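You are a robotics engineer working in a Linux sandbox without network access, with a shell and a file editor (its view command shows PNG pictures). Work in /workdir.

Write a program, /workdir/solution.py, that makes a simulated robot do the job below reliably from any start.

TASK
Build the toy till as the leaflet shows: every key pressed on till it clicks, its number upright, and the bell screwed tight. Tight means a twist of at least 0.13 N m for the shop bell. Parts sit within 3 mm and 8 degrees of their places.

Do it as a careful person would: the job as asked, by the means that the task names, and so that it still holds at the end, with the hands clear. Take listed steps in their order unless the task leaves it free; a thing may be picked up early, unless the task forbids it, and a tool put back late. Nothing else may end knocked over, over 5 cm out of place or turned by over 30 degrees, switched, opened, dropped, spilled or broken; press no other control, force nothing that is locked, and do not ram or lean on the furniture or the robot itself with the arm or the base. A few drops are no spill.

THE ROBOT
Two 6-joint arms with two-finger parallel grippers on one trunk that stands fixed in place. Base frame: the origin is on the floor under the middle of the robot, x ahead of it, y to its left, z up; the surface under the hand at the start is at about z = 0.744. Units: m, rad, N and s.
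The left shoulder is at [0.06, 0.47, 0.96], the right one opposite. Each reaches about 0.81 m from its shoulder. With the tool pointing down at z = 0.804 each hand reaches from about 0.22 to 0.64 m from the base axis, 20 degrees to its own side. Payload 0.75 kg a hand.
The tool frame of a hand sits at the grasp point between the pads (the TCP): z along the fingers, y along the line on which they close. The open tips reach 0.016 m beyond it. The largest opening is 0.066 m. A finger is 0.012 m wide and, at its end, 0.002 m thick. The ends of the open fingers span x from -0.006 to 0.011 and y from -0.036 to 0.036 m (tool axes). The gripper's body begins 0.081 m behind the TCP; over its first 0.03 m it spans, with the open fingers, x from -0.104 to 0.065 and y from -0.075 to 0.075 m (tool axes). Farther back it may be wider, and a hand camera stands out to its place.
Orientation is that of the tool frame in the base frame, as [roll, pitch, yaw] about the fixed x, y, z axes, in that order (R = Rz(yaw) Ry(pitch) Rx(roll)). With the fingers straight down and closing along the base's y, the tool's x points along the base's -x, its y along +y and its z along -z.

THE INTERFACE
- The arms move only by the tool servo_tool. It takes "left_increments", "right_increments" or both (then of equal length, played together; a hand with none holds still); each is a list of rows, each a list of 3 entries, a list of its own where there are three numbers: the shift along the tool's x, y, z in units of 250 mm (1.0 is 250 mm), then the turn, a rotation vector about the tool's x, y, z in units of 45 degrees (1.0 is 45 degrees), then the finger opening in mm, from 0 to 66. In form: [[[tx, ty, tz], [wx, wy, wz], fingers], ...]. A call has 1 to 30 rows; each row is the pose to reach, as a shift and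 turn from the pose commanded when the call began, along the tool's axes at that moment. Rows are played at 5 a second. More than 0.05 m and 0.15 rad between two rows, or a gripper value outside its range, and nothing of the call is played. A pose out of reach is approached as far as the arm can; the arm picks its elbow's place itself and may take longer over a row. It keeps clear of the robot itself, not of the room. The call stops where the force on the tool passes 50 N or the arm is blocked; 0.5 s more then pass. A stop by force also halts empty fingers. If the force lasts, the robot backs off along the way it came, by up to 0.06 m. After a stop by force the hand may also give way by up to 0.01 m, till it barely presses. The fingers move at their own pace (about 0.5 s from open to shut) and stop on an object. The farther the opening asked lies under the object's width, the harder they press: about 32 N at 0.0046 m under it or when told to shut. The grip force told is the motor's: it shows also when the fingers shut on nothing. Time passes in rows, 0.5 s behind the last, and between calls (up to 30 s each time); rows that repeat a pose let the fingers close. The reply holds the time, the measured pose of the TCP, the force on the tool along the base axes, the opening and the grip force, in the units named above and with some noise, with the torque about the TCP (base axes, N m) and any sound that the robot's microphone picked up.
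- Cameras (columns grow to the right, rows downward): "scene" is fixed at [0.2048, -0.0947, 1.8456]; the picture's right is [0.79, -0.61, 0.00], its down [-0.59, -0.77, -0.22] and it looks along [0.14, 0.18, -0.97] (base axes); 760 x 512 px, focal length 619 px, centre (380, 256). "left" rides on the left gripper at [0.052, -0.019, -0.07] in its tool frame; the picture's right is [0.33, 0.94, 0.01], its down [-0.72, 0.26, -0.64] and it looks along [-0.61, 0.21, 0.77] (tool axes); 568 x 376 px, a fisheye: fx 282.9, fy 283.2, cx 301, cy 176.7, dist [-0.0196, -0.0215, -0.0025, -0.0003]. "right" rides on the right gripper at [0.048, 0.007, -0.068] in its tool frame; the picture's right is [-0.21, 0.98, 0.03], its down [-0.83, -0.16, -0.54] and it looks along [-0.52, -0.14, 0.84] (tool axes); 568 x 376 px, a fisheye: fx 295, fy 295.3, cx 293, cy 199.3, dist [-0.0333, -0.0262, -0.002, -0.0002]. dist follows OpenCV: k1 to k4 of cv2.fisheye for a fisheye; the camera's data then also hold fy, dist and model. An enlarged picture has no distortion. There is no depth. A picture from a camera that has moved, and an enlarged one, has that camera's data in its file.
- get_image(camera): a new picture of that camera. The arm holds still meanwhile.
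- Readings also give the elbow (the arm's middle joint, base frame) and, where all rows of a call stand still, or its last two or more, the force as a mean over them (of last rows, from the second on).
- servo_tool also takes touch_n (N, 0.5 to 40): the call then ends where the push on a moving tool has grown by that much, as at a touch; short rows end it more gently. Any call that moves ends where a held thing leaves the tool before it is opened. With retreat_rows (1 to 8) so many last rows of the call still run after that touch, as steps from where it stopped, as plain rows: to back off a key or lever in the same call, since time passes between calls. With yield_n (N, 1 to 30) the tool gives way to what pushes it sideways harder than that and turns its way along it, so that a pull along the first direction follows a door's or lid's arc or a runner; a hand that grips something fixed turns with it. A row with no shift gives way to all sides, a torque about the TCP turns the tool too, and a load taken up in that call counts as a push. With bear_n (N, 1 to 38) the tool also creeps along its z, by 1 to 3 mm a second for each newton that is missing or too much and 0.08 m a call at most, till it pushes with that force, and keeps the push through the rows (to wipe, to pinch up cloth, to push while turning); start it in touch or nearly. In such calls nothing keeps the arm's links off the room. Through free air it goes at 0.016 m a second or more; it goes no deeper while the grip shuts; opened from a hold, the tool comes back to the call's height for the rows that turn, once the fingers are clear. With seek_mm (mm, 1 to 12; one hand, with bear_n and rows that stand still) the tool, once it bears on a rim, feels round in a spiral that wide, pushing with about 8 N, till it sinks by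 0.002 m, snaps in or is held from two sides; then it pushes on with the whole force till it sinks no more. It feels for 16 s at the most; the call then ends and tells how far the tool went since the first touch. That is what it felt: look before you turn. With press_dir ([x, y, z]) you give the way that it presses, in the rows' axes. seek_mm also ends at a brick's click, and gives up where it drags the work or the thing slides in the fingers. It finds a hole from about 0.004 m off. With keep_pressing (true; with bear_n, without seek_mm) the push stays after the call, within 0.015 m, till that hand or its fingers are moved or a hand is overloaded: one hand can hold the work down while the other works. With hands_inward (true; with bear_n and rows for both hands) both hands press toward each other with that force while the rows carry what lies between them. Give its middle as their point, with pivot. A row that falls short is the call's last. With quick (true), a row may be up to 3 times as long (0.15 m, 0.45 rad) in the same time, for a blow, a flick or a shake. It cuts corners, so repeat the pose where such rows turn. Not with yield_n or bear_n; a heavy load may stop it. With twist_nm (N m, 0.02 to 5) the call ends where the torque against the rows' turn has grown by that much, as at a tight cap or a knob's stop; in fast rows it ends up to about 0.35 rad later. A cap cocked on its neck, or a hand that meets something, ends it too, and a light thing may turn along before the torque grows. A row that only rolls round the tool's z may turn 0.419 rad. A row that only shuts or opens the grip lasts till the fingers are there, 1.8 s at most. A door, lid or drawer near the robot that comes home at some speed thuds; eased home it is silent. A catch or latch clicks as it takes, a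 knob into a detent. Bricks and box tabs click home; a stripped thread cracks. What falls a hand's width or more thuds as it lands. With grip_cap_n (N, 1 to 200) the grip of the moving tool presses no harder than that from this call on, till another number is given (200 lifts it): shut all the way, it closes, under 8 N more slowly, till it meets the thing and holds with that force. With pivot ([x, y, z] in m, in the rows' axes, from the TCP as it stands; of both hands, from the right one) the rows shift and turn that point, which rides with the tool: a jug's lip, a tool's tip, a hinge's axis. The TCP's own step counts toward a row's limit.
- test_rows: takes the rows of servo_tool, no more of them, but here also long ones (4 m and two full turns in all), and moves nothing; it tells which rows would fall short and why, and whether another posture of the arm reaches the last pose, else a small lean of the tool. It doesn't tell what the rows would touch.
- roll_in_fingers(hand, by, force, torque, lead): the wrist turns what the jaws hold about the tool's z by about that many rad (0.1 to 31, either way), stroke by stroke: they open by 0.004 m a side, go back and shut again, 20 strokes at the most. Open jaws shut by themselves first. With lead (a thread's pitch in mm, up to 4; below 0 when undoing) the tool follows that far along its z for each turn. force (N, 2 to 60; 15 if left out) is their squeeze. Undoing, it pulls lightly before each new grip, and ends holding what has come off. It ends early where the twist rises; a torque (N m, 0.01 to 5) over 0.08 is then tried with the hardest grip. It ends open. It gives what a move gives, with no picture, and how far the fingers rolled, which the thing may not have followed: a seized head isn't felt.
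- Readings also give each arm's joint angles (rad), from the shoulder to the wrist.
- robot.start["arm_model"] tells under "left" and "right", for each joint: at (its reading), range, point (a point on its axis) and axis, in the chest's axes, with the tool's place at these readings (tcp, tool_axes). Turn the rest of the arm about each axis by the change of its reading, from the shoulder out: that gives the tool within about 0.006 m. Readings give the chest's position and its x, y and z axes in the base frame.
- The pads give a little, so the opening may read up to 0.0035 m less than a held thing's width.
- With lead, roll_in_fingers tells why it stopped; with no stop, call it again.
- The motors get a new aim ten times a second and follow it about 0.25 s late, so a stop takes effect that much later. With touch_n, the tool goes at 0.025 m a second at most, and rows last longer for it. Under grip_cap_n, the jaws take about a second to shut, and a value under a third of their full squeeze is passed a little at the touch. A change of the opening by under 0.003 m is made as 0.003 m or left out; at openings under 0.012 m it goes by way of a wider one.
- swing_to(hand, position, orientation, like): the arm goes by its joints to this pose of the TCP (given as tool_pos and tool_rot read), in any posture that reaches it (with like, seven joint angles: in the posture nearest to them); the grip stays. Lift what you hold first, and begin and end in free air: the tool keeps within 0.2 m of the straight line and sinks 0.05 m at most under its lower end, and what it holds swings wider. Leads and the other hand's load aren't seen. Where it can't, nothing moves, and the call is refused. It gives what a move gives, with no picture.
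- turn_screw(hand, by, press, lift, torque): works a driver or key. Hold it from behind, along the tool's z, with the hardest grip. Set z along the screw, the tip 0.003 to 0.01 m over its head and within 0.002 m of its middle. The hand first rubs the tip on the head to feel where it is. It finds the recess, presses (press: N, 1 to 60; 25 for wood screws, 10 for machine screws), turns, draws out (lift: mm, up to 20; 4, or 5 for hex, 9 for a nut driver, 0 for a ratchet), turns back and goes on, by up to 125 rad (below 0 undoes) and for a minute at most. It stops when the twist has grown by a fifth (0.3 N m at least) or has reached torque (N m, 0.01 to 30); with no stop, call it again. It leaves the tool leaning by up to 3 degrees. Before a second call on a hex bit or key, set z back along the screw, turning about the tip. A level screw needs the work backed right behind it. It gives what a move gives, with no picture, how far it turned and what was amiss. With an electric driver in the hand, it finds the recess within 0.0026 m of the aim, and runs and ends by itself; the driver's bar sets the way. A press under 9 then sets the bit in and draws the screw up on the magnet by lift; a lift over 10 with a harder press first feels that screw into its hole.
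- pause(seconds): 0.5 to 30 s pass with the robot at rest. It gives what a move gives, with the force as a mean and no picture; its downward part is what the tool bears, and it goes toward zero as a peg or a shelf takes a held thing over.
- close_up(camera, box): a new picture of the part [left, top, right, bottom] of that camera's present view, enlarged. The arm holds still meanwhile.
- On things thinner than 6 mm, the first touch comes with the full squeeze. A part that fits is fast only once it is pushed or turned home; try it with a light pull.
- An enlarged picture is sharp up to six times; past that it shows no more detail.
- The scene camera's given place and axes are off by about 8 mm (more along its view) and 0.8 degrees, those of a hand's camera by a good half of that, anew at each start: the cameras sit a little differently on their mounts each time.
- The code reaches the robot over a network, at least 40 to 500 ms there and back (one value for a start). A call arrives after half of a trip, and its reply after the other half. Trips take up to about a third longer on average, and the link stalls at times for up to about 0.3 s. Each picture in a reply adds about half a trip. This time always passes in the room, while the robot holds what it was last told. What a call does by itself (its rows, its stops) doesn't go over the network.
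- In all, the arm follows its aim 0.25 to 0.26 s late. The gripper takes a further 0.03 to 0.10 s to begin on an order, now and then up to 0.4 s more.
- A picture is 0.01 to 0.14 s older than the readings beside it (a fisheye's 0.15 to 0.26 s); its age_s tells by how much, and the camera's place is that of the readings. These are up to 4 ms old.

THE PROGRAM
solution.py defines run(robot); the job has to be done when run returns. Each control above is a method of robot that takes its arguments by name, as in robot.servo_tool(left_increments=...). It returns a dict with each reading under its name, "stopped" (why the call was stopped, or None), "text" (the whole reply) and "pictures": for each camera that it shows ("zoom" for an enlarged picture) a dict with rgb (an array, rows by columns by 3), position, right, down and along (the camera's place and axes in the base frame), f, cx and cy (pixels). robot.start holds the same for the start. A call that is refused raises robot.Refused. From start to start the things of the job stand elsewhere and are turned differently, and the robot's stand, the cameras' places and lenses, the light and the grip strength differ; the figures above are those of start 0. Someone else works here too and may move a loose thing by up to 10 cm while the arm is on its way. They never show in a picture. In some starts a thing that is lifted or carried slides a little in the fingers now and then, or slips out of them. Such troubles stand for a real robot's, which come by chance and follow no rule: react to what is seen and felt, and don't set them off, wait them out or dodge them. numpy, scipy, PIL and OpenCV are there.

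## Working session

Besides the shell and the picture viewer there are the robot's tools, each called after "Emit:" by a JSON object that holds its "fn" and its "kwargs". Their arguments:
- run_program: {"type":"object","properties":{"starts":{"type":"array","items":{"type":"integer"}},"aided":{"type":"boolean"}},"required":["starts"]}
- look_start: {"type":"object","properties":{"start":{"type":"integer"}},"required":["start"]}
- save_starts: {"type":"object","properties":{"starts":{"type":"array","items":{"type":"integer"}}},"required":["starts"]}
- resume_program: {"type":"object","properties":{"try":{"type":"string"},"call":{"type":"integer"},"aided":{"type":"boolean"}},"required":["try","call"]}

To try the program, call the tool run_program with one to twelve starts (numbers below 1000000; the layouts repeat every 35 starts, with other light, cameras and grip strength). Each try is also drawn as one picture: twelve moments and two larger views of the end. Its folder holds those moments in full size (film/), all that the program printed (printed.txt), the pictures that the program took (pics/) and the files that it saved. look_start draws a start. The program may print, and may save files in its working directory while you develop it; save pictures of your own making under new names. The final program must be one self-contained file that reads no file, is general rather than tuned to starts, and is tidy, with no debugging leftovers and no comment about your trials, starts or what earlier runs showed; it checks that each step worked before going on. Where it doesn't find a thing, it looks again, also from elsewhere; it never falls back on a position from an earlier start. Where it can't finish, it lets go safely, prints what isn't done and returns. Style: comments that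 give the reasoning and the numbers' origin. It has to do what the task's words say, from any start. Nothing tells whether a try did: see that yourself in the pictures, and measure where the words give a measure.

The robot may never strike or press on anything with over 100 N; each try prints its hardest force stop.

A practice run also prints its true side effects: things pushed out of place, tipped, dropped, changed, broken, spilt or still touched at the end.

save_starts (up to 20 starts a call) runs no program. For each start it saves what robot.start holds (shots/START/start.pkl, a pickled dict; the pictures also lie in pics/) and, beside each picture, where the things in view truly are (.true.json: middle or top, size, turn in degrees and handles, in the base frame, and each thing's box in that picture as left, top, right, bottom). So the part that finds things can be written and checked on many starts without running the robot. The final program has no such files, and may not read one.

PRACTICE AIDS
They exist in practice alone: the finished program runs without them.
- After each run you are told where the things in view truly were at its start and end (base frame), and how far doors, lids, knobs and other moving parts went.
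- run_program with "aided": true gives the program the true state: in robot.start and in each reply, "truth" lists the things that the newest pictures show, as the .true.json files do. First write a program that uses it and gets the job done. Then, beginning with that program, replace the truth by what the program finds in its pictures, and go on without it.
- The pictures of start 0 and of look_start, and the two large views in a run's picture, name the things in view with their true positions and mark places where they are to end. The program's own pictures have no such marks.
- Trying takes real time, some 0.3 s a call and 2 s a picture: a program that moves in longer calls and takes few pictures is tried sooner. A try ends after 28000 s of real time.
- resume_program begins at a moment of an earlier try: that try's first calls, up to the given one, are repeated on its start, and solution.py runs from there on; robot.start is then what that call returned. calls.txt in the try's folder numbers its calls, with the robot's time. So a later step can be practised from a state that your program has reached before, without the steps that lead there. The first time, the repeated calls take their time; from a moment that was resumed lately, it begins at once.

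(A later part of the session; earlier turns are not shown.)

```bash
cd /workdir && ls && wc -l src/*.py && cat src/f_find.py
```

```text
dev
old
pics
runs
shots
solution.py
src
start0
    96 src/a_head.py
    99 src/b_models.py
   128 src/b_parts.py
   195 src/c_vision.py
   107 src/d_kin.py
   212 src/e_arm.py
   292 src/f_find.py
   284 src/g_cell.py
   180 src/h_plan.py
   308 src/i_hand.py
   307 src/j_build.py
  2208 total


# ---------------------------------------------------------------- finding things

def on_level(pic, pixels, z):
    """Where the pixels' rays meet the level z."""
    rays = pic.rays(np.asarray(pixels, float)) @ pic.pose[:3, :3].T
    return pic.pose[:3, 3] + rays * (z - pic.pose[2, 3]) / np.minimum(rays[..., 2:], -0.05)


def blobs(mask, least):
    """Outlines of the mask's patches of at least so many pixels, largest first."""
    found = cv2.findContours(mask.astype(np.uint8), cv2.RETR_EXTERNAL, cv2.CHAIN_APPROX_SIMPLE)[0]
    return sorted((c[:, 0] for c in found if cv2.contourArea(c) >= least), key=cv2.contourArea, reverse=True)


def find_till(pic, table, solids=TILL):
    """Looks for the till anywhere in a picture: tries each large red patch, turned each of four ways."""
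    best = Fit(None)
    for patch in blobs(pic.log[..., 0] - pic.log[..., 1] > 0.65, 1500)[:2]:
        middle, sides, angle = cv2.minAreaRect(on_level(pic, patch, table + 0.04)[:, :2].astype(np.float32))
        if not 0.1 < min(sides) < 0.3:
            continue
        for quarter in range(4):
            T = inv(pic.pose) @ pose([*middle, table], Rz((angle + 90 * quarter) * DEG))
            for reach, slack in ((0.04, 3 * MM), (0.015, MM), (0.004, 0.4 * MM)):
                fit = fit_shape(pic, solids, T, belief([0.03] * 3 + [0.07, 0.07, 0.2]), reach, pic.fingers, slack)
                T = fit.T
            best = max(best, fit, key=lambda f: f.share)
    return best


SURE = 0.75                                          # a sighting that scores this needs no second one
GREY, RED, BLUE, GREEN, YELLOW, TAN = range(6)
# What each colour may look like: in some light, brass and copper can't be told from wood.
TINTS = {"grey": [GREY], "chrome": [GREY], "blue": [BLUE], "green": [GREEN], "yellow": [YELLOW],
         "wood": [YELLOW, TAN], "brown": [YELLOW, TAN]}


def tints_of(pic, logs):
    """Sorts log colours into tints. The picture's grey things, which are mostly table, set the white balance."""
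    tint = (pic.log - pic.log[..., 1:2])[::8, ::8].reshape(-1, 3)
    greys = tint[(norm(tint) < 0.2) & (pic.log[::8, ::8, 1].ravel() > 4.3)]
    r, g, b = np.moveaxis(logs - (np.median(greys, 0) if len(greys) > 200 else 0), -1, 0)
    return np.select([(r - g > 0.72) & (g - b < 0.3), (b - r > 0.35) & (b - g > 0.12), (g - r > 0.25) & (g > b),
                      (g - b > 0.55) & (g - b > 1.8 * (r - g)), (r - g > 0.32) | (r - b > 0.25)], [RED, BLUE, GREEN, YELLOW, TAN], GREY)


class Overview:
    """A wide picture, shrunk to about 1.2 mm a pixel and sorted into bare table and patches of colour."""

    def __init__(self, pic, table):
        self.pic, self.table = pic, table
        distance = apply(inv(pic.pose), on_level(pic, pic.size / 2, table))[2]
        self.step = max(1, round(1.2 * MM * pic.f / distance))
        self.per_m = pic.f / distance / self.step
        log = pic.blurred(0.7 * self.step)[::self.step, ::self.step]
        self.tints = tints_of(pic, log)
        ground = on_level(pic, np.indices(log.shape[:2])[::-1].transpose(1, 2, 0) * self.step, table)
        light = log.mean(2)
        slope = np.hypot(*np.gradient(light))
        self.hidden = self.covered(pic.fingers, 3)
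        # The table is the smooth grey that hangs together over a hand's breadth at least. The leaflet's
        # paper is lighter by 0.2 or more, and the robot's own plate darker by 0.6.
        smooth = (self.tints == GREY) & (slope < 0.02) & ~self.hidden
        count, labels = cv2.connectedComponents(cv2.erode(smooth.astype(np.uint8), np.ones((3, 3))), connectivity=4)
        areas = np.bincount(labels.ravel(), minlength=count)
        shades = np.bincount(labels.ravel(), light.ravel(), count) / np.maximum(areas, 1)
        central = smooth & (np.abs(ground[..., 0] - 0.45) < 0.19) & (np.abs(ground[..., 1]) < 0.55)
        usual = np.median(light[central if central.sum() > 200 else ~self.hidden])
        wide = (areas > (0.05 * self.per_m) ** 2) & (shades < usual + 0.15) & (shades > usual - 0.5) & (np.arange(count) > 0)
        self.bare = cv2.dilate(wide[labels].astype(np.uint8), np.ones((3, 3))) > 0
        self.plain = self.bare | smooth & (light < usual)          # that, and the table in deep shade
        # White parts are grey too, but their tops are lighter than what lies round them.
        self.light = light - cv2.medianBlur(np.uint8(np.clip(100 * (light - 3.1), 0, 255)), 61) / 100 > 3.1 + 0.12
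        self.stuff = ((self.tints == TAN) | (self.tints == GREY) & (light > usual + 0.1)) & ~self.bare & ~self.hidden

    def shows(self, mask, points):
        """Which of the room's points fall on the mask."""
        px = self.pic.pixels(apply(inv(self.pic.pose), points))
        index = np.clip(np.rint(px / self.step), 0, np.array(mask.shape[::-1]) - 1).astype(int)
        return mask[index[:, 1], index[:, 0]] & self.pic.inside(px)

    def covered(self, bodies, margin):
        """The pixels that bodies in the camera's frame cover."""
        mask = np.zeros(self.tints.shape, np.uint8)
        for solids, T in bodies:
            for solid in solids:
                px = np.clip(self.pic.pixels(apply(T, solid.points)) / self.step, -3e4, 3e4)
                cv2.fillConvexPoly(mask, cv2.convexHull(px.round().astype(np.int32)), 1)
        return cv2.dilate(mask, np.ones((2 * margin + 1,) * 2)) > 0

    def patches(self, colour, known):
        """The patches of a colour that lie on the table and that no known body explains: (pixel, length in m)."""
        explained = self.covered(known, 2)
        mask = np.isin(self.tints, TINTS[colour]) & ~self.bare & ~self.hidden & ~explained
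        if colour == "grey":
            mask = cv2.morphologyEx(np.uint8(mask & self.light), cv2.MORPH_CLOSE, np.ones((5, 5)))
        width = 2
        if colour == "chrome":                       # a mirror has any tint and lightness: all that is sure is its size
            mask, width = ~self.bare & ~self.hidden & ~explained & (self.tints != TAN), round(0.024 * self.per_m)
            mask = cv2.morphologyEx(np.uint8(mask), cv2.MORPH_CLOSE, np.ones((7, 7)))
        mask = cv2.morphologyEx(np.uint8(mask), cv2.MORPH_OPEN, cv2.getStructuringElement(cv2.MORPH_ELLIPSE, (width, width)))
        for blob in blobs(mask, (5 * MM * self.per_m) ** 2):
            middle, sides, _ = cv2.minAreaRect(blob)
            around = middle + circle(max(sides) / 2 + 0.025 * self.per_m, 0)[None, :, :2]
            pixel = np.array(middle) * self.step
            point = on_level(self.pic, pixel, self.table + 0.015)
            if sample(np.float32(self.plain | explained), around).mean() > 0.2 and in_reach(point):
                yield pixel, max(sides) * self.step * apply(inv(self.pic.pose), point)[2] / self.pic.f

    def unexplained(self, known):
        """Pixels, 2 cm apart, on anything at all that has table beside it and that no known body explains."""
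        pitch = round(0.02 * self.per_m)
        other = cv2.blur(np.float32(~self.plain & ~self.hidden & ~self.covered(known, 3)), (pitch, pitch)) > 0.3
        beside = cv2.blur(np.float32(self.plain), (3 * pitch, 3 * pitch)) > 0.15
        pixels = np.argwhere((other & beside)[::pitch, ::pitch])[:, ::-1] * pitch * self.step
        return [pixel for pixel in pixels if in_reach(on_level(self.pic, pixel, self.table + 0.015))]


def in_reach(point):
    """Within 0.81 m of a shoulder, and ahead of the robot's own plate."""
    return point[0] > 0.15 and np.hypot(point[0] - 0.06, abs(point[1]) - 0.47) < 0.81


def settle(pic, solids, T, others, reach):
    """Fits a shape that is at rest near pose T. Gives its pose and the share of its outline found.

    The cameras' tilt is good to 0.01 rad, and their height is better known than a small outline tells it.
    """
    radius = max(norm(solid.points[:, :2]).max() for solid in solids)
    for slack in (0.8 * MM, 0.3 * MM):
        spread = max(reach, 3 * MM)
        prior = belief([spread, spread, 0.015 * radius, 0.01, 0.01, min(spread / radius, 0.2)], T)
        fit = fit_shape(pic, solids, inv(pic.pose) @ T, prior, reach, others, slack)
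        T, reach = pic.pose @ fit.T, 1.5 * MM
    return T, fit.share


def settle_lying(pic, part, T, others, reach):
    """settle, for a part that can only have slid and turned on what it lies on."""
    F, share = settle(pic, part.solids, T, others, reach)
    R = Rz(yaw_of(F @ inv(T))) @ T[:3, :3]
    middle = on_level(pic, pic.pixels(apply(inv(pic.pose) @ F, part.middle)), apply(T, part.middle)[2])
    return pose(middle - R @ part.middle, R), share


def locate(pic, part, pixel, reach, level, rests, others):
    """The best fit of a part that lies on a level, in any of these ways, about this pixel."""
    back, guesses = inv(pic.pose), []
    for rest, period in rests:
        for yaw in np.arange(0, period - 1e-3, 15 * DEG):
            T = pose([0, 0, level], Rz(yaw)) @ rest
            middle = apply(T, part.middle)
            T = shifted(T, on_level(pic, pixel, middle[2]) - middle)
            per_m = pic.f / (back @ T)[2, 3]
            points, normals, owners = outline(pic, (part.solids, back @ T), others, max(3, part.radius * per_m / 10))
            if len(points) >= 12:
                looks = np.array([LOOKS[part.solids[k].look] for k in owners])
                shift, _, score = best_shift(pic, pic.pixels(apply(back @ T, points)), normals, looks,
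                                             max(reach, min(0.6 * part.radius, 0.03)) * per_m)
                guesses.append((score, shifted(T, on_level(pic, pixel + shift, middle[2]) - on_level(pic, pixel, middle[2]))))
    fits = [settle_lying(pic, part, T, others, 0.15 * part.radius) for _, T in sorted(guesses, key=lambda g: -g[0])[:3]]
    return max(fits, key=lambda f: f[1], default=(None, 0))


def seen_on(pic, T, points, normal, others):
    """Log colours of points on a face of the body at T, and which of them the camera sees."""
    seen = apply(inv(pic.pose) @ T, points)
    facing = unit(pic.pose[:3, 3] - apply(T, points)) @ (T[:3, :3] @ normal) > 0.17
    clear = first_hits(seen / seen[:, 2:], others)[0] > seen[:, 2] - MM
    return sample(pic.log, pic.pixels(seen)[None])[0], facing & clear & pic.inside(pic.pixels(seen), 2)


def sign_match(pic, part, T, others):
    """How well the key's top at pose T shows its sign (1 is perfect, below 0 another sign); None where it can't be seen."""
    grid = (np.indices((42, 42))[::-1].reshape(2, -1).T - 20.5) / 2
    logs, visible = seen_on(pic, T, np.c_[grid, np.full(len(grid), 7.5)] * MM * part.scale, Z, others)
    if visible[np.abs(grid).max(1) < 8].mean() < 0.9:
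        return None
    ink = np.exp(logs[:, 0]).reshape(42, 42) * (1 if part.colour in ("blue", "green") else -1)
    if ink[6:-6, 6:-6].std() < 0.08 * abs(ink.mean()):
        return 0.0

    def match(name, quarters=0):
        return cv2.matchTemplate(cv2.GaussianBlur(np.rot90(ink, quarters), (0, 0), 0.7), SIGNS[name], cv2.TM_CCOEFF_NORMED).max()

    rivals = [match(name, k) for row in KEY_ROWS if part.name in row for name in row for k in range(4)]
    return match(part.name) if match(part.name) >= max(rivals, default=0) else -max(rivals, default=0)


def screen_match(pic, part, T, others):
    """How well the display at pose T shows a screen in front, none behind, and a hole below, none on top."""
    def face(points, normal):
        logs, visible = seen_on(pic, T, np.array(points) * MM * part.scale, normal, others)
        return logs[visible] if visible.mean() > 0.4 else None

    tests = []
    for side in (-1, 1):
        logs = face([(x, 12 * side, z) for z in (-6, 1, 8) for x in range(-28, 29, 4)], side * Y)
        if logs is not None:
            tests.append((np.median(logs[:, 2] - logs[:, 0]) < 0.25) == (side < 0))
        middle, beside = (face([(x, y, 20 * side) for x in (-d, d) for y in (-3, 3)], side * Z) for d in (3, 18))
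        if middle is not None and beside is not None:
            tests.append((middle.mean() < beside.mean() - 0.2) == (side < 0))
    return 0.0 if not all(tests) else 1.0 if len(tests) == 2 else None


def knob_match(pic, part, T, others):
    """Whether the drawer at pose T shows its blue knob in front, and none behind; None where neither end can be seen."""
    ends = apply(inv(pic.pose) @ T, np.array([(0, -70, 25), (0, 70, 25)]) * MM * part.scale)
    visible = first_hits(ends / ends[:, 2:], [(part.solids[:1], inv(pic.pose) @ T)] + others)[0] > ends[:, 2]
    visible &= pic.inside(pic.pixels(ends), 2)
    blue = tints_of(pic, sample(pic.blurred(3), pic.pixels(ends)[None])[0]) == BLUE
    return float(np.all((blue == [True, False])[visible])) if visible.any() else None


def inside_of(pic, part, T, others):
    """Log colours from all over the inner part of a body's picture, and the share of it that is in view."""
    body = inv(pic.pose) @ T
    solids = part.solids[:2 if part.name == "bell" else 1]
    px = pic.pixels(apply(body, np.vstack([solid.points for solid in solids])))
    grid = px.min(0) + np.ptp(px, axis=0) * np.indices((24, 24)).reshape(2, -1).T / 23
    grid = grid[first_hits(pic.rays(grid), [(solids, body)])[1] >= 0]
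    grid = grid.mean(0) + 0.85 * (grid - grid.mean(0))
    which = first_hits(pic.rays(grid), [(solids, body)] + others)[1]
    visible = (which < len(solids)) & pic.inside(grid, 2)
    return sample(pic.log, grid[None])[0][visible], visible.mean()


def judge(pic, part, T, share, others, expected=False):
    """Is the thing whose outline fits at T this part? Gives a score (0: no; up to 0.5: which way round isn't seen) and its pose."""
    logs, in_view = inside_of(pic, part, T, others) if share > 0.6 else (None, 0)
    if in_view < 0.45:
        return 0.0, T
    coloured = np.isin(tints_of(pic, logs), TINTS[part.colour]).mean()
    mottle = np.ptp(np.percentile(logs[:, 1], [4, 96]))
    note("judge", part.name, T, share, in_view, coloured, mottle)
    # Chrome mirrors the lamps and the dark robot; the post and the roll are plain. Glare and shade can
    # spoil both signs, so where the part is expected, a good outline is enough.
    alike = coloured > 0.4 and {"bell": mottle > 0.6, "post": mottle < 0.85, "roll": mottle < 0.85}.get(part.name, True)
    if not (alike or expected and share > 0.8):
        return 0.0, T
    score = share * min(1, in_view + 0.25)
    if len(part.lookalikes) == 1:
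        return score * share * (share > 0.72), T     # with no marks to go by, the outline counts twice
    # Of the turns with the same outline, take one whose marks are seen, else one that has them out of sight;
    # of equals, the first, which is T itself.
    marks = {"drawer": knob_match, "display": screen_match}.get(part.name, sign_match)
    matches = [marks(pic, part, T @ S, others) for S in part.lookalikes]
    best = int(np.argmax([(0.7 if match is None else match) - 1e-3 * k for k, match in enumerate(matches)]))
    if matches[best] is None:
        return 0.5 * score * (min(match or 0 for match in matches) > -0.75), T @ part.lookalikes[best]
    return score * matches[best] * (matches[best] > 0.7), T @ part.lookalikes[best]


def identify(pic, point, length, level, candidates, others, fallen):
    """Which of the candidate parts lies about this point? Gives judge's verdict and the part."""
    pixel, fits, verdicts = pic.pixels(apply(inv(pic.pose), point)), {}, []
    for part in candidates:
        if part.radius not in fits:                  # keys of one colour share a fit
            fits[part.radius] = locate(pic, part, pixel, abs(length / 2 - part.radius), level,
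                                       part.rests if fallen else part.rests[:1], others)
        score, T = judge(pic, part, *fits[part.radius], others)
        verdicts.append((score * (fallen or score > 0 and T[2, 2] > 0.9), T, part))
    return max(verdicts, key=lambda v: v[0])


def coins_in_rack(pic, parts, T, others):
    """The coins seen in the slots of the rack at pose T, as (coin, score, pose). The slots are 47.5 mm apart.

    Against the rack's own wood, in whatever light, silver is bluer, and copper is redder than brass is.
    """
    def place(name, x):
        return T @ pose(np.array([x, 0, SLOTS[name][1] / 2 + 4]) * MM * rack.scale)

    rack, steps = parts["rack"], {}
    wood, visible = seen_on(pic, T, np.array([(x, y, 13) for x in (-70, -24, 24, 70) for y in (-15, 15)]) * MM * rack.scale, Z, others)
    others = others + [(rack.solids, inv(pic.pose) @ T)]
    for x in (-47.5, 0, 47.5):
        inner, in_view = inside_of(pic, parts["brown"], place("brown", x), others)
        if in_view > 0.6 and visible.sum() > 3:
            steps[x] = np.median(inner, 0) - np.median(wood[visible], 0)
    redness = {x: r - g - 0.15 * (g - b) for x, (r, g, b) in steps.items() if r > -0.6 and r - b > 0.12}
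    names = {x: "silver" for x, (r, g, b) in steps.items() if r > -0.6 and b - r > 0.15}
    names.update({x: "brown" if red > (np.mean([*redness.values()]) if len(redness) == 2 else 0.14) else "gold" for x, red in redness.items()})
    for x, name in names.items():
        fit = fit_shape(pic, parts[name].solids, inv(pic.pose) @ place(name, x),
                        belief([2 * MM, 0.7 * MM, 0.5 * MM, 0.05, 0.001, 0.02]), 2 * MM, others, 0.3 * MM)
        note("coin", name, steps[x], fit.share)
        if fit.share > 0.6:
            yield parts[name], fit.share, pic.pose @ fit.T
```

```bash
cd /workdir && cat src/g_cell.py
```

```text
# ---------------------------------------------------------------- the work cell

def lookout(arm, target, distance, lean, spin, side=0.0):
    """The tool's pose that shows a point just beside the fingertips, from so far away.

    lean tips the fingers away from the shoulder, side tips them sideways, spin turns the wrist.
    """
    away = target - arm.chain.shoulder
    R = Rz(np.arctan2(away[1], away[0])) @ Ry(-lean) @ Rx(side) @ Rz(spin) @ DOWN
    camera = arm.chain.mount[:3, 3]
    return pose(target - R @ (camera + distance * unit([-0.25, -2 * camera[1], 1])), R)


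CELL, CORNER, GRID = 2 * MM, np.array([-0.1, -0.9]), (550, 900)      # the map of the table: a cell's size, origin, cells
LOOKOUTS = [(x, y) for k, y in enumerate((0.53, 0.32, 0.11)) for x in (0.29, 0.47, 0.65)[::(-1) ** k]]
ROBOT = [block(None, 560, 1300, 0, 832, 0, -100)] + [block(None, 190, 190, 0, 1030, 60, 50, y) for y in (-470, 470)]


def cells_of(points):
    index = np.clip(np.rint((points[..., :2] - CORNER) / CELL).astype(int), 0, np.array(GRID) - 1)
    return index[..., 0], index[..., 1]


def disc(radius):
    return cv2.getStructuringElement(cv2.MORPH_ELLIPSE, (2 * round(radius / CELL) + 1,) * 2)


def stamp(grid, points, value):
    """Fills the cells under the convex hull of the points."""
    cv2.fillConvexPoly(grid, cv2.convexHull(np.int32(np.stack(cells_of(points)[::-1], -1))), float(value))
    return grid


class Cell:
    """What is known of the table, the till and the parts, and the means to look at them."""

    def __init__(self, robot):
        self.robot = robot
        self.arms = {hand: Arm(robot, hand) for hand in HANDS}
        self.arms["left"].other, self.arms["right"].other = self.arms["right"], self.arms["left"]
        self.table, self.scale = 0.744, 1.0          # the task's rough height, until measured
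        self.parts, self.busy = {}, None
        self.floor = self.clutter = None             # maps: where there is table; how high other things stand

    @property
    def till(self):
        return self.parts["till"]

    @property
    def pieces(self):
        return list(self.parts.values())[2:]

    def put(self, carrier, T):
        """Notes a new pose of a thing, and of what rides on it."""
        for part in self.pieces:
            if part.on is carrier:
                part.pose = T @ inv(carrier.pose) @ part.pose
        carrier.pose = T

    def bodies(self, but=(), seen_from=np.eye(4)):
        return [(p.solids, inv(seen_from) @ p.pose) for p in self.parts.values() if p.pose is not None and p not in but]

    def hiding(self, pic, but):
        return pic.fingers + self.bodies(but, pic.pose)

    def heights(self, but=()):
        """The map of the highest known thing over each cell."""
        grid = np.full(GRID, self.table, np.float32)
        pieces = [apply(T, solid.points) for solids, T in self.bodies(but) + [(ROBOT, np.eye(4))] for solid in solids]
        for points in sorted(pieces, key=lambda p: p[:, 2].max()):
            stamp(grid, points, points[:, 2].max())
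        return grid

    def travel(self, arm, target, speed=0.3):
        """Takes the tool, with what it holds, to a pose: by the lowest arch that clears everything."""
        if self.busy not in (None, arm.hand):
            other = self.arms[self.busy]
            self.travel(other, other.chain.fk(REST))
        self.busy = arm.hand
        if not arm.aim_known:
            arm.swing(arm.near(raised(arm.tool, 0.01)))
        points = np.vstack([arm.hull(arm.gap)] + ([apply(arm.held, edge_points(arm.part.solids[:1]))] if arm.part else []))
        heights = cv2.dilate(np.maximum(self.heights([arm.part]), self.clutter), disc(8 * MM))
        ends, best = (arm.tool, target), (np.inf, None)
        for rise in np.arange(0, 0.27, 0.03):
            top = min(T[2, 3] for T in ends) + rise
            stops = [arm.angles] + [arm.near(raised(T, max(0, top - T[2, 3]))) for T in ends] + [arm.near(target)]
            path = np.vstack([np.linspace(a, b, 2 + int(np.abs(a - b).max() / 0.04)) for a, b in zip(stops, stops[1:])])
            clouds = np.array([apply(arm.chain.fk(q), points) for q in path])
            dips = np.maximum(heights[cells_of(clouds)] + 15 * MM - clouds[..., 2], 0).sum(1)
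            # Near its two ends the tool may be as close to things as it is at these.
            near_end = np.min([norm(clouds[..., :2] - clouds[k, :, :2]).max(1) for k in (0, -1)], 0) < 6 * MM
            best = min(best, (np.max(dips * ~near_end) + 0.01 * rise, stops), key=lambda b: b[0])
            if best[0] <= 0.01 * rise:
                break
        arm.check(arm.follow([[stop] for stop in best[1][1:]], speed))

    def view_from(self, arm, point, distance, spin=0.0, side=0.0, lean=-10 * DEG):
        """Takes an empty hand to where it sees the point, leaning no more than its reach needs."""
        views = np.array([lookout(arm, point, distance, lean + more * DEG, spin, side) for more in range(0, 70, 4)])
        clouds = np.array([apply(T, arm.hull(OPEN)) for T in views])
        heights = cv2.dilate(np.maximum(self.heights(), self.clutter), disc(0.015))
        ok = arm.chain.ik_many(views, 0.01)[1] & np.all(clouds[..., 2] > heights[cells_of(clouds)] + 0.02, 1)
        if ok.any():
            arm.opening = OPEN
            self.travel(arm, views[ok][0])
        return ok.any()

    def nearest_arm(self, point):
        return min(self.arms.values(), key=lambda arm: norm(point - arm.chain.shoulder) - 0.1 * (arm.hand == self.busy))

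    def examine(self, arm, spot, length, candidates, fallen):
        """Takes a close picture of a spot, and notes a candidate that is seen there better than it was before."""
        pic = arm.look_at(spot, 1.6 * max(part.radius for part in candidates) + 0.015)
        unsure = [p for p in self.parts.values() if p.score < SURE or p.on in candidates]
        others = self.hiding(pic, unsure)
        score, T, part = identify(pic, spot, length, self.table, candidates, others, fallen)
        note("identify", spot, length, part.name, score)
        if part.name == "rack":                      # the rack counts as found when its coins are
            for coin, share, P in coins_in_rack(pic, self.parts, T, others) if score > 0.85 else ():
                if share > coin.score and coin.on is not self.till:
                    coin.pose, coin.score, coin.on, part.pose = P, share, part, T
            part.score = min(self.parts[name].score for name in SLOTS)
        elif score > part.score and not any(overlap(apply(T, 0.8 * part.points), apply(P, solids[0].points))
                                            for solids, P in self.bodies(unsure)):
            part.pose, part.score, part.on = T, score, None

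    def look_round(self, arm, point, wanted, fallen=False):
        """Takes a wide picture, and a closer one of each patch in it that may be a wanted part."""
        view = Overview(arm.look_at(point, 0.18), self.table)
        for colour in ("yellow", "blue", "green", "wood", "brown", "grey", "chrome"):
            open_ = [part for part in wanted if part.score < SURE]
            for pixel, length in list(view.patches(colour, self.bodies(open_, view.pic.pose))):
                candidates = [part for part in open_ if part.colour == colour and part.score < SURE
                              and (1.2 if colour == "wood" else 0.4) * part.radius < length < 2 * part.radius + 0.025]
                if candidates:
                    self.examine(arm, on_level(view.pic, pixel, self.table + 0.015), length, candidates, fallen)
        return view

    def comb(self, arm, view, part):
        """Tries the part's outline on everything unexplained in a wide picture, whatever its colour."""
        others = self.hiding(view.pic, [part])
        fits = [locate(view.pic, part, pixel, 0.015, self.table, part.rests, others) for pixel in view.unexplained(others)]
        for T, share in sorted(fits, key=lambda f: -f[1])[:4]:
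            if share > 0.6 and part.score < SURE:
                self.examine(arm, apply(T, part.middle), 2 * part.radius, [part], True)

    def find(self, part, near=None):
        """Looks for a part: from several sides about a point, or about a doubtful sighting; else all over the table."""
        part.lose()
        wanted = [part]
        if part.name in SLOTS:
            wanted.append(self.parts["rack"])
            wanted[1].score = 0.0

        def look(point, *stance):
            arm = self.nearest_arm(point)
            if part.score < SURE and self.view_from(arm, point, *stance):
                view = self.look_round(arm, point, wanted, True)
                if part.pose is None and part.name != "drawer":          # its colour can't be missed
                    self.comb(arm, view, part)

        def circle_round(point):
            for distance, spin, side, lean in ((0.34, 0, 0, -10), (0.24, 70, 20, 10), (0.24, -70, -20, 10), (0.24, 150, 0, -15)):
                look(point if part.pose is None else part.pose[:3, 3], distance, spin * DEG, side * DEG, lean * DEG)

        points = [np.array([x, y * side, self.table]) for side in (1, -1) for x, y in LOOKOUTS]
        if near is not None:
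            points.sort(key=lambda point: norm(point - near))
            circle_round(np.r_[near[:2], self.table])
        for point in points:
            if part.pose is None:
                look(point, 0.3, 40 * DEG)
                if part.pose is not None:
                    circle_round(point)
        note("find", part.name, part.score, part.pose)
        if part.pose is None:
            raise Trouble(f"the {part} is not to be found")

    def survey(self):
        """Looks over the whole table for the parts, for bare table, and for what else stands there."""
        self.clutter, views = np.full(GRID, self.table + 0.12, np.float32), []
        for arm in self.arms.values():
            for x, y in LOOKOUTS:
                point = np.array([x, y * np.sign(arm.chain.shoulder[1]), self.table])
                if self.view_from(arm, point, 0.38):
                    views.append(self.look_round(arm, point, [p for p in self.parts.values() if p.name not in SLOTS]))
                    views[-1].pic.forget()
        self.map_table(views)
        checkpoint(self, "surveyed")
        for part in self.pieces:
            if part.score < SURE:
                self.find(part, None if part.pose is None else part.pose[:3, 3])

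    def map_table(self, views):
        """Table is where any view shows it. Wood, card and paper stand where none does, as high as no view sees past."""
        shape = np.array(GRID) // 2
        ground = np.c_[CORNER + (np.indices(shape).reshape(2, -1).T + 0.25) * 2 * CELL, np.full(shape.prod(), self.table)]
        bare = np.any([view.shows(view.bare, ground) for view in views], 0)
        known = [view.covered(self.bodies((), view.pic.pose), 3) & ~view.hidden for view in views]
        stuff = ~bare & np.any([view.shows(view.stuff & ~mask, ground) for view, mask in zip(views, known)], 0)
        tops = np.full(stuff.sum(), 0.2)
        for level in (0.16, 0.12, 0.09, 0.07, 0.055, 0.04, 0.03, 0.02, 0.01):
            points = ground[stuff] + [0, 0, level]
            for view, mask in zip(views, known):
                tops[view.shows(view.bare | (mask & (level > 0.05)), points)] = level
        clutter = np.zeros(len(ground), np.float32)
        clutter[stuff] = tops
        clutter = cv2.morphologyEx(clutter.reshape(shape), cv2.MORPH_OPEN, np.ones((3, 3)))
        self.clutter = np.float32(self.table) + clutter.repeat(2, 0).repeat(2, 1)
        floor = np.uint8(bare.reshape(shape).repeat(2, 0).repeat(2, 1))
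        for part in self.parts.values():
            if part.pose is not None:
                stamp(floor, apply(part.pose, part.points), 1)
        self.floor = (cv2.morphologyEx(floor, cv2.MORPH_CLOSE, disc(0.024)) > 0) & (self.clutter < self.table + MM)

    def first_sight(self, arm):
        """The till's fit from a high lookout over the middle of the table, or from beside that."""
        side = np.sign(arm.chain.shoulder[1])
        for x, y in ((0.5, 0), (0.5, -0.15 * side), (0.5, 0.15 * side), (0.6, 0), (0.35, 0)):
            for lean in np.arange(15, 60, 5) * DEG:
                angles = arm.chain.ik(lookout(arm, np.array([x, y, self.table]), 0.46, lean, 0), 0.01)
                if angles is not None:
                    arm.swing(angles)
                    pic = arm.look_at(np.array([x, y, self.table]), 0.36)
                    fit = find_till(pic, self.table)
                    if fit.share > 0.7:
                        return pic.pose @ fit.T
                    break
        raise Trouble("the till is not to be seen")

    def measure_up(self):
        """Each hand looks at its fingers and, from varied postures, at the till; that calibrates both arms."""
        sightings, finger_views = [], {hand: Fit(None) for hand in HANDS}
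        for arm in self.arms.values():
            arm.swing(REST)
        for hand, arm in self.arms.items():
            till = self.first_sight(arm)
            for distance, lean, spin, side in ((0.38, 25, -120, 10), (0.25, 0, -70, -20), (0.36, 50, -25, 20), (0.25, 0, 0, 0),
                                               (0.40, 20, 35, -25), (0.25, 10, 80, 20), (0.30, 40, 130, -10)):
                middle = apply(till, [0, 0, DECK * MM])
                views = [lookout(arm, middle, distance, (lean + more) * DEG, spin * DEG, side * DEG) for more in range(0, 45, 5)]
                angles, ok = arm.chain.ik_many(np.array(views), 0.02)
                ok &= np.array([apply(T, FINGERTIP)[2] for T in views]) > self.table + 0.125
                if not ok.any():
                    continue
                arm.follow([angles[ok][:1]])
                pic = arm.look(apply(till, TILL[0].points * 1.25))
                fit = Fit(inv(pic.pose) @ till)
                for reach, slack in ((0.05, 2 * MM), (0.012, MM), (0.003, 0.25 * MM)):
                    fit = fit_shape(pic, TILL, fit.T, belief([0.03] * 3 + [0.1] * 3), reach, pic.fingers, slack)
                if fit.share < 0.75:
                    fit = find_till(pic, till[2, 3])
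                if fit.share > 0.75:
                    sightings.append((hand, arm.q, fit))
                    till = pic.pose @ fit.T
                if finger_views[hand].share < 0.97:
                    finger_views[hand] = max(self.see_fingers(arm), finger_views[hand], key=lambda f: f.share)
                    arm.chain.mount = inv(finger_views[hand].T)
            if sum(s[0] == hand for s in sightings) < 4 or finger_views[hand].share < 0.85:
                raise Trouble(f"the {hand} camera could not be calibrated")
            arm.follow([[REST]])
        chains = {hand: arm.chain for hand, arm in self.arms.items()}
        till, self.scale, misfit = calibrate(chains, sightings, finger_views, levelled(till, self.table))
        self.parts, self.table = kit(self.scale), till[2, 3]
        self.till.pose, self.till.score = till, 1.0
        note("calibrated", len(sightings), self.scale, misfit, till, [c.offsets * 1e3 for c in chains.values()])
        if misfit > 2.5:
            raise Trouble("the views of the till don't agree")

    @staticmethod
    def see_fingers(arm):
        pic = arm.look_at(apply(arm.tool, FINGERTIP / 2), 0.058)
        solids = [s.moved(pose([0, side * arm.gap / 2, 0])) for side in (1, -1) for s in FINGERS[side]]
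        fits = []
        for depth in (-9 * MM, 0, 9 * MM):           # only the short tips tell the depth, so start from several
            fit = Fit(inv(nudge(arm.chain.told_mount, [0, 0, depth, 0, 0, 0])))
            for reach, slack in ((0.015, MM), (0.003, 0.4 * MM), (0.001, 0.15 * MM)):
                guess = pose(fit.T[:3, 3], arm.chain.told_mount[:3, :3].T)
                fit = fit_shape(pic, solids, guess, belief([0.01] * 3 + [0.007] * 3), reach, slack=slack)
            fits.append(fit)
        return max(fits, key=lambda f: f.share)
```

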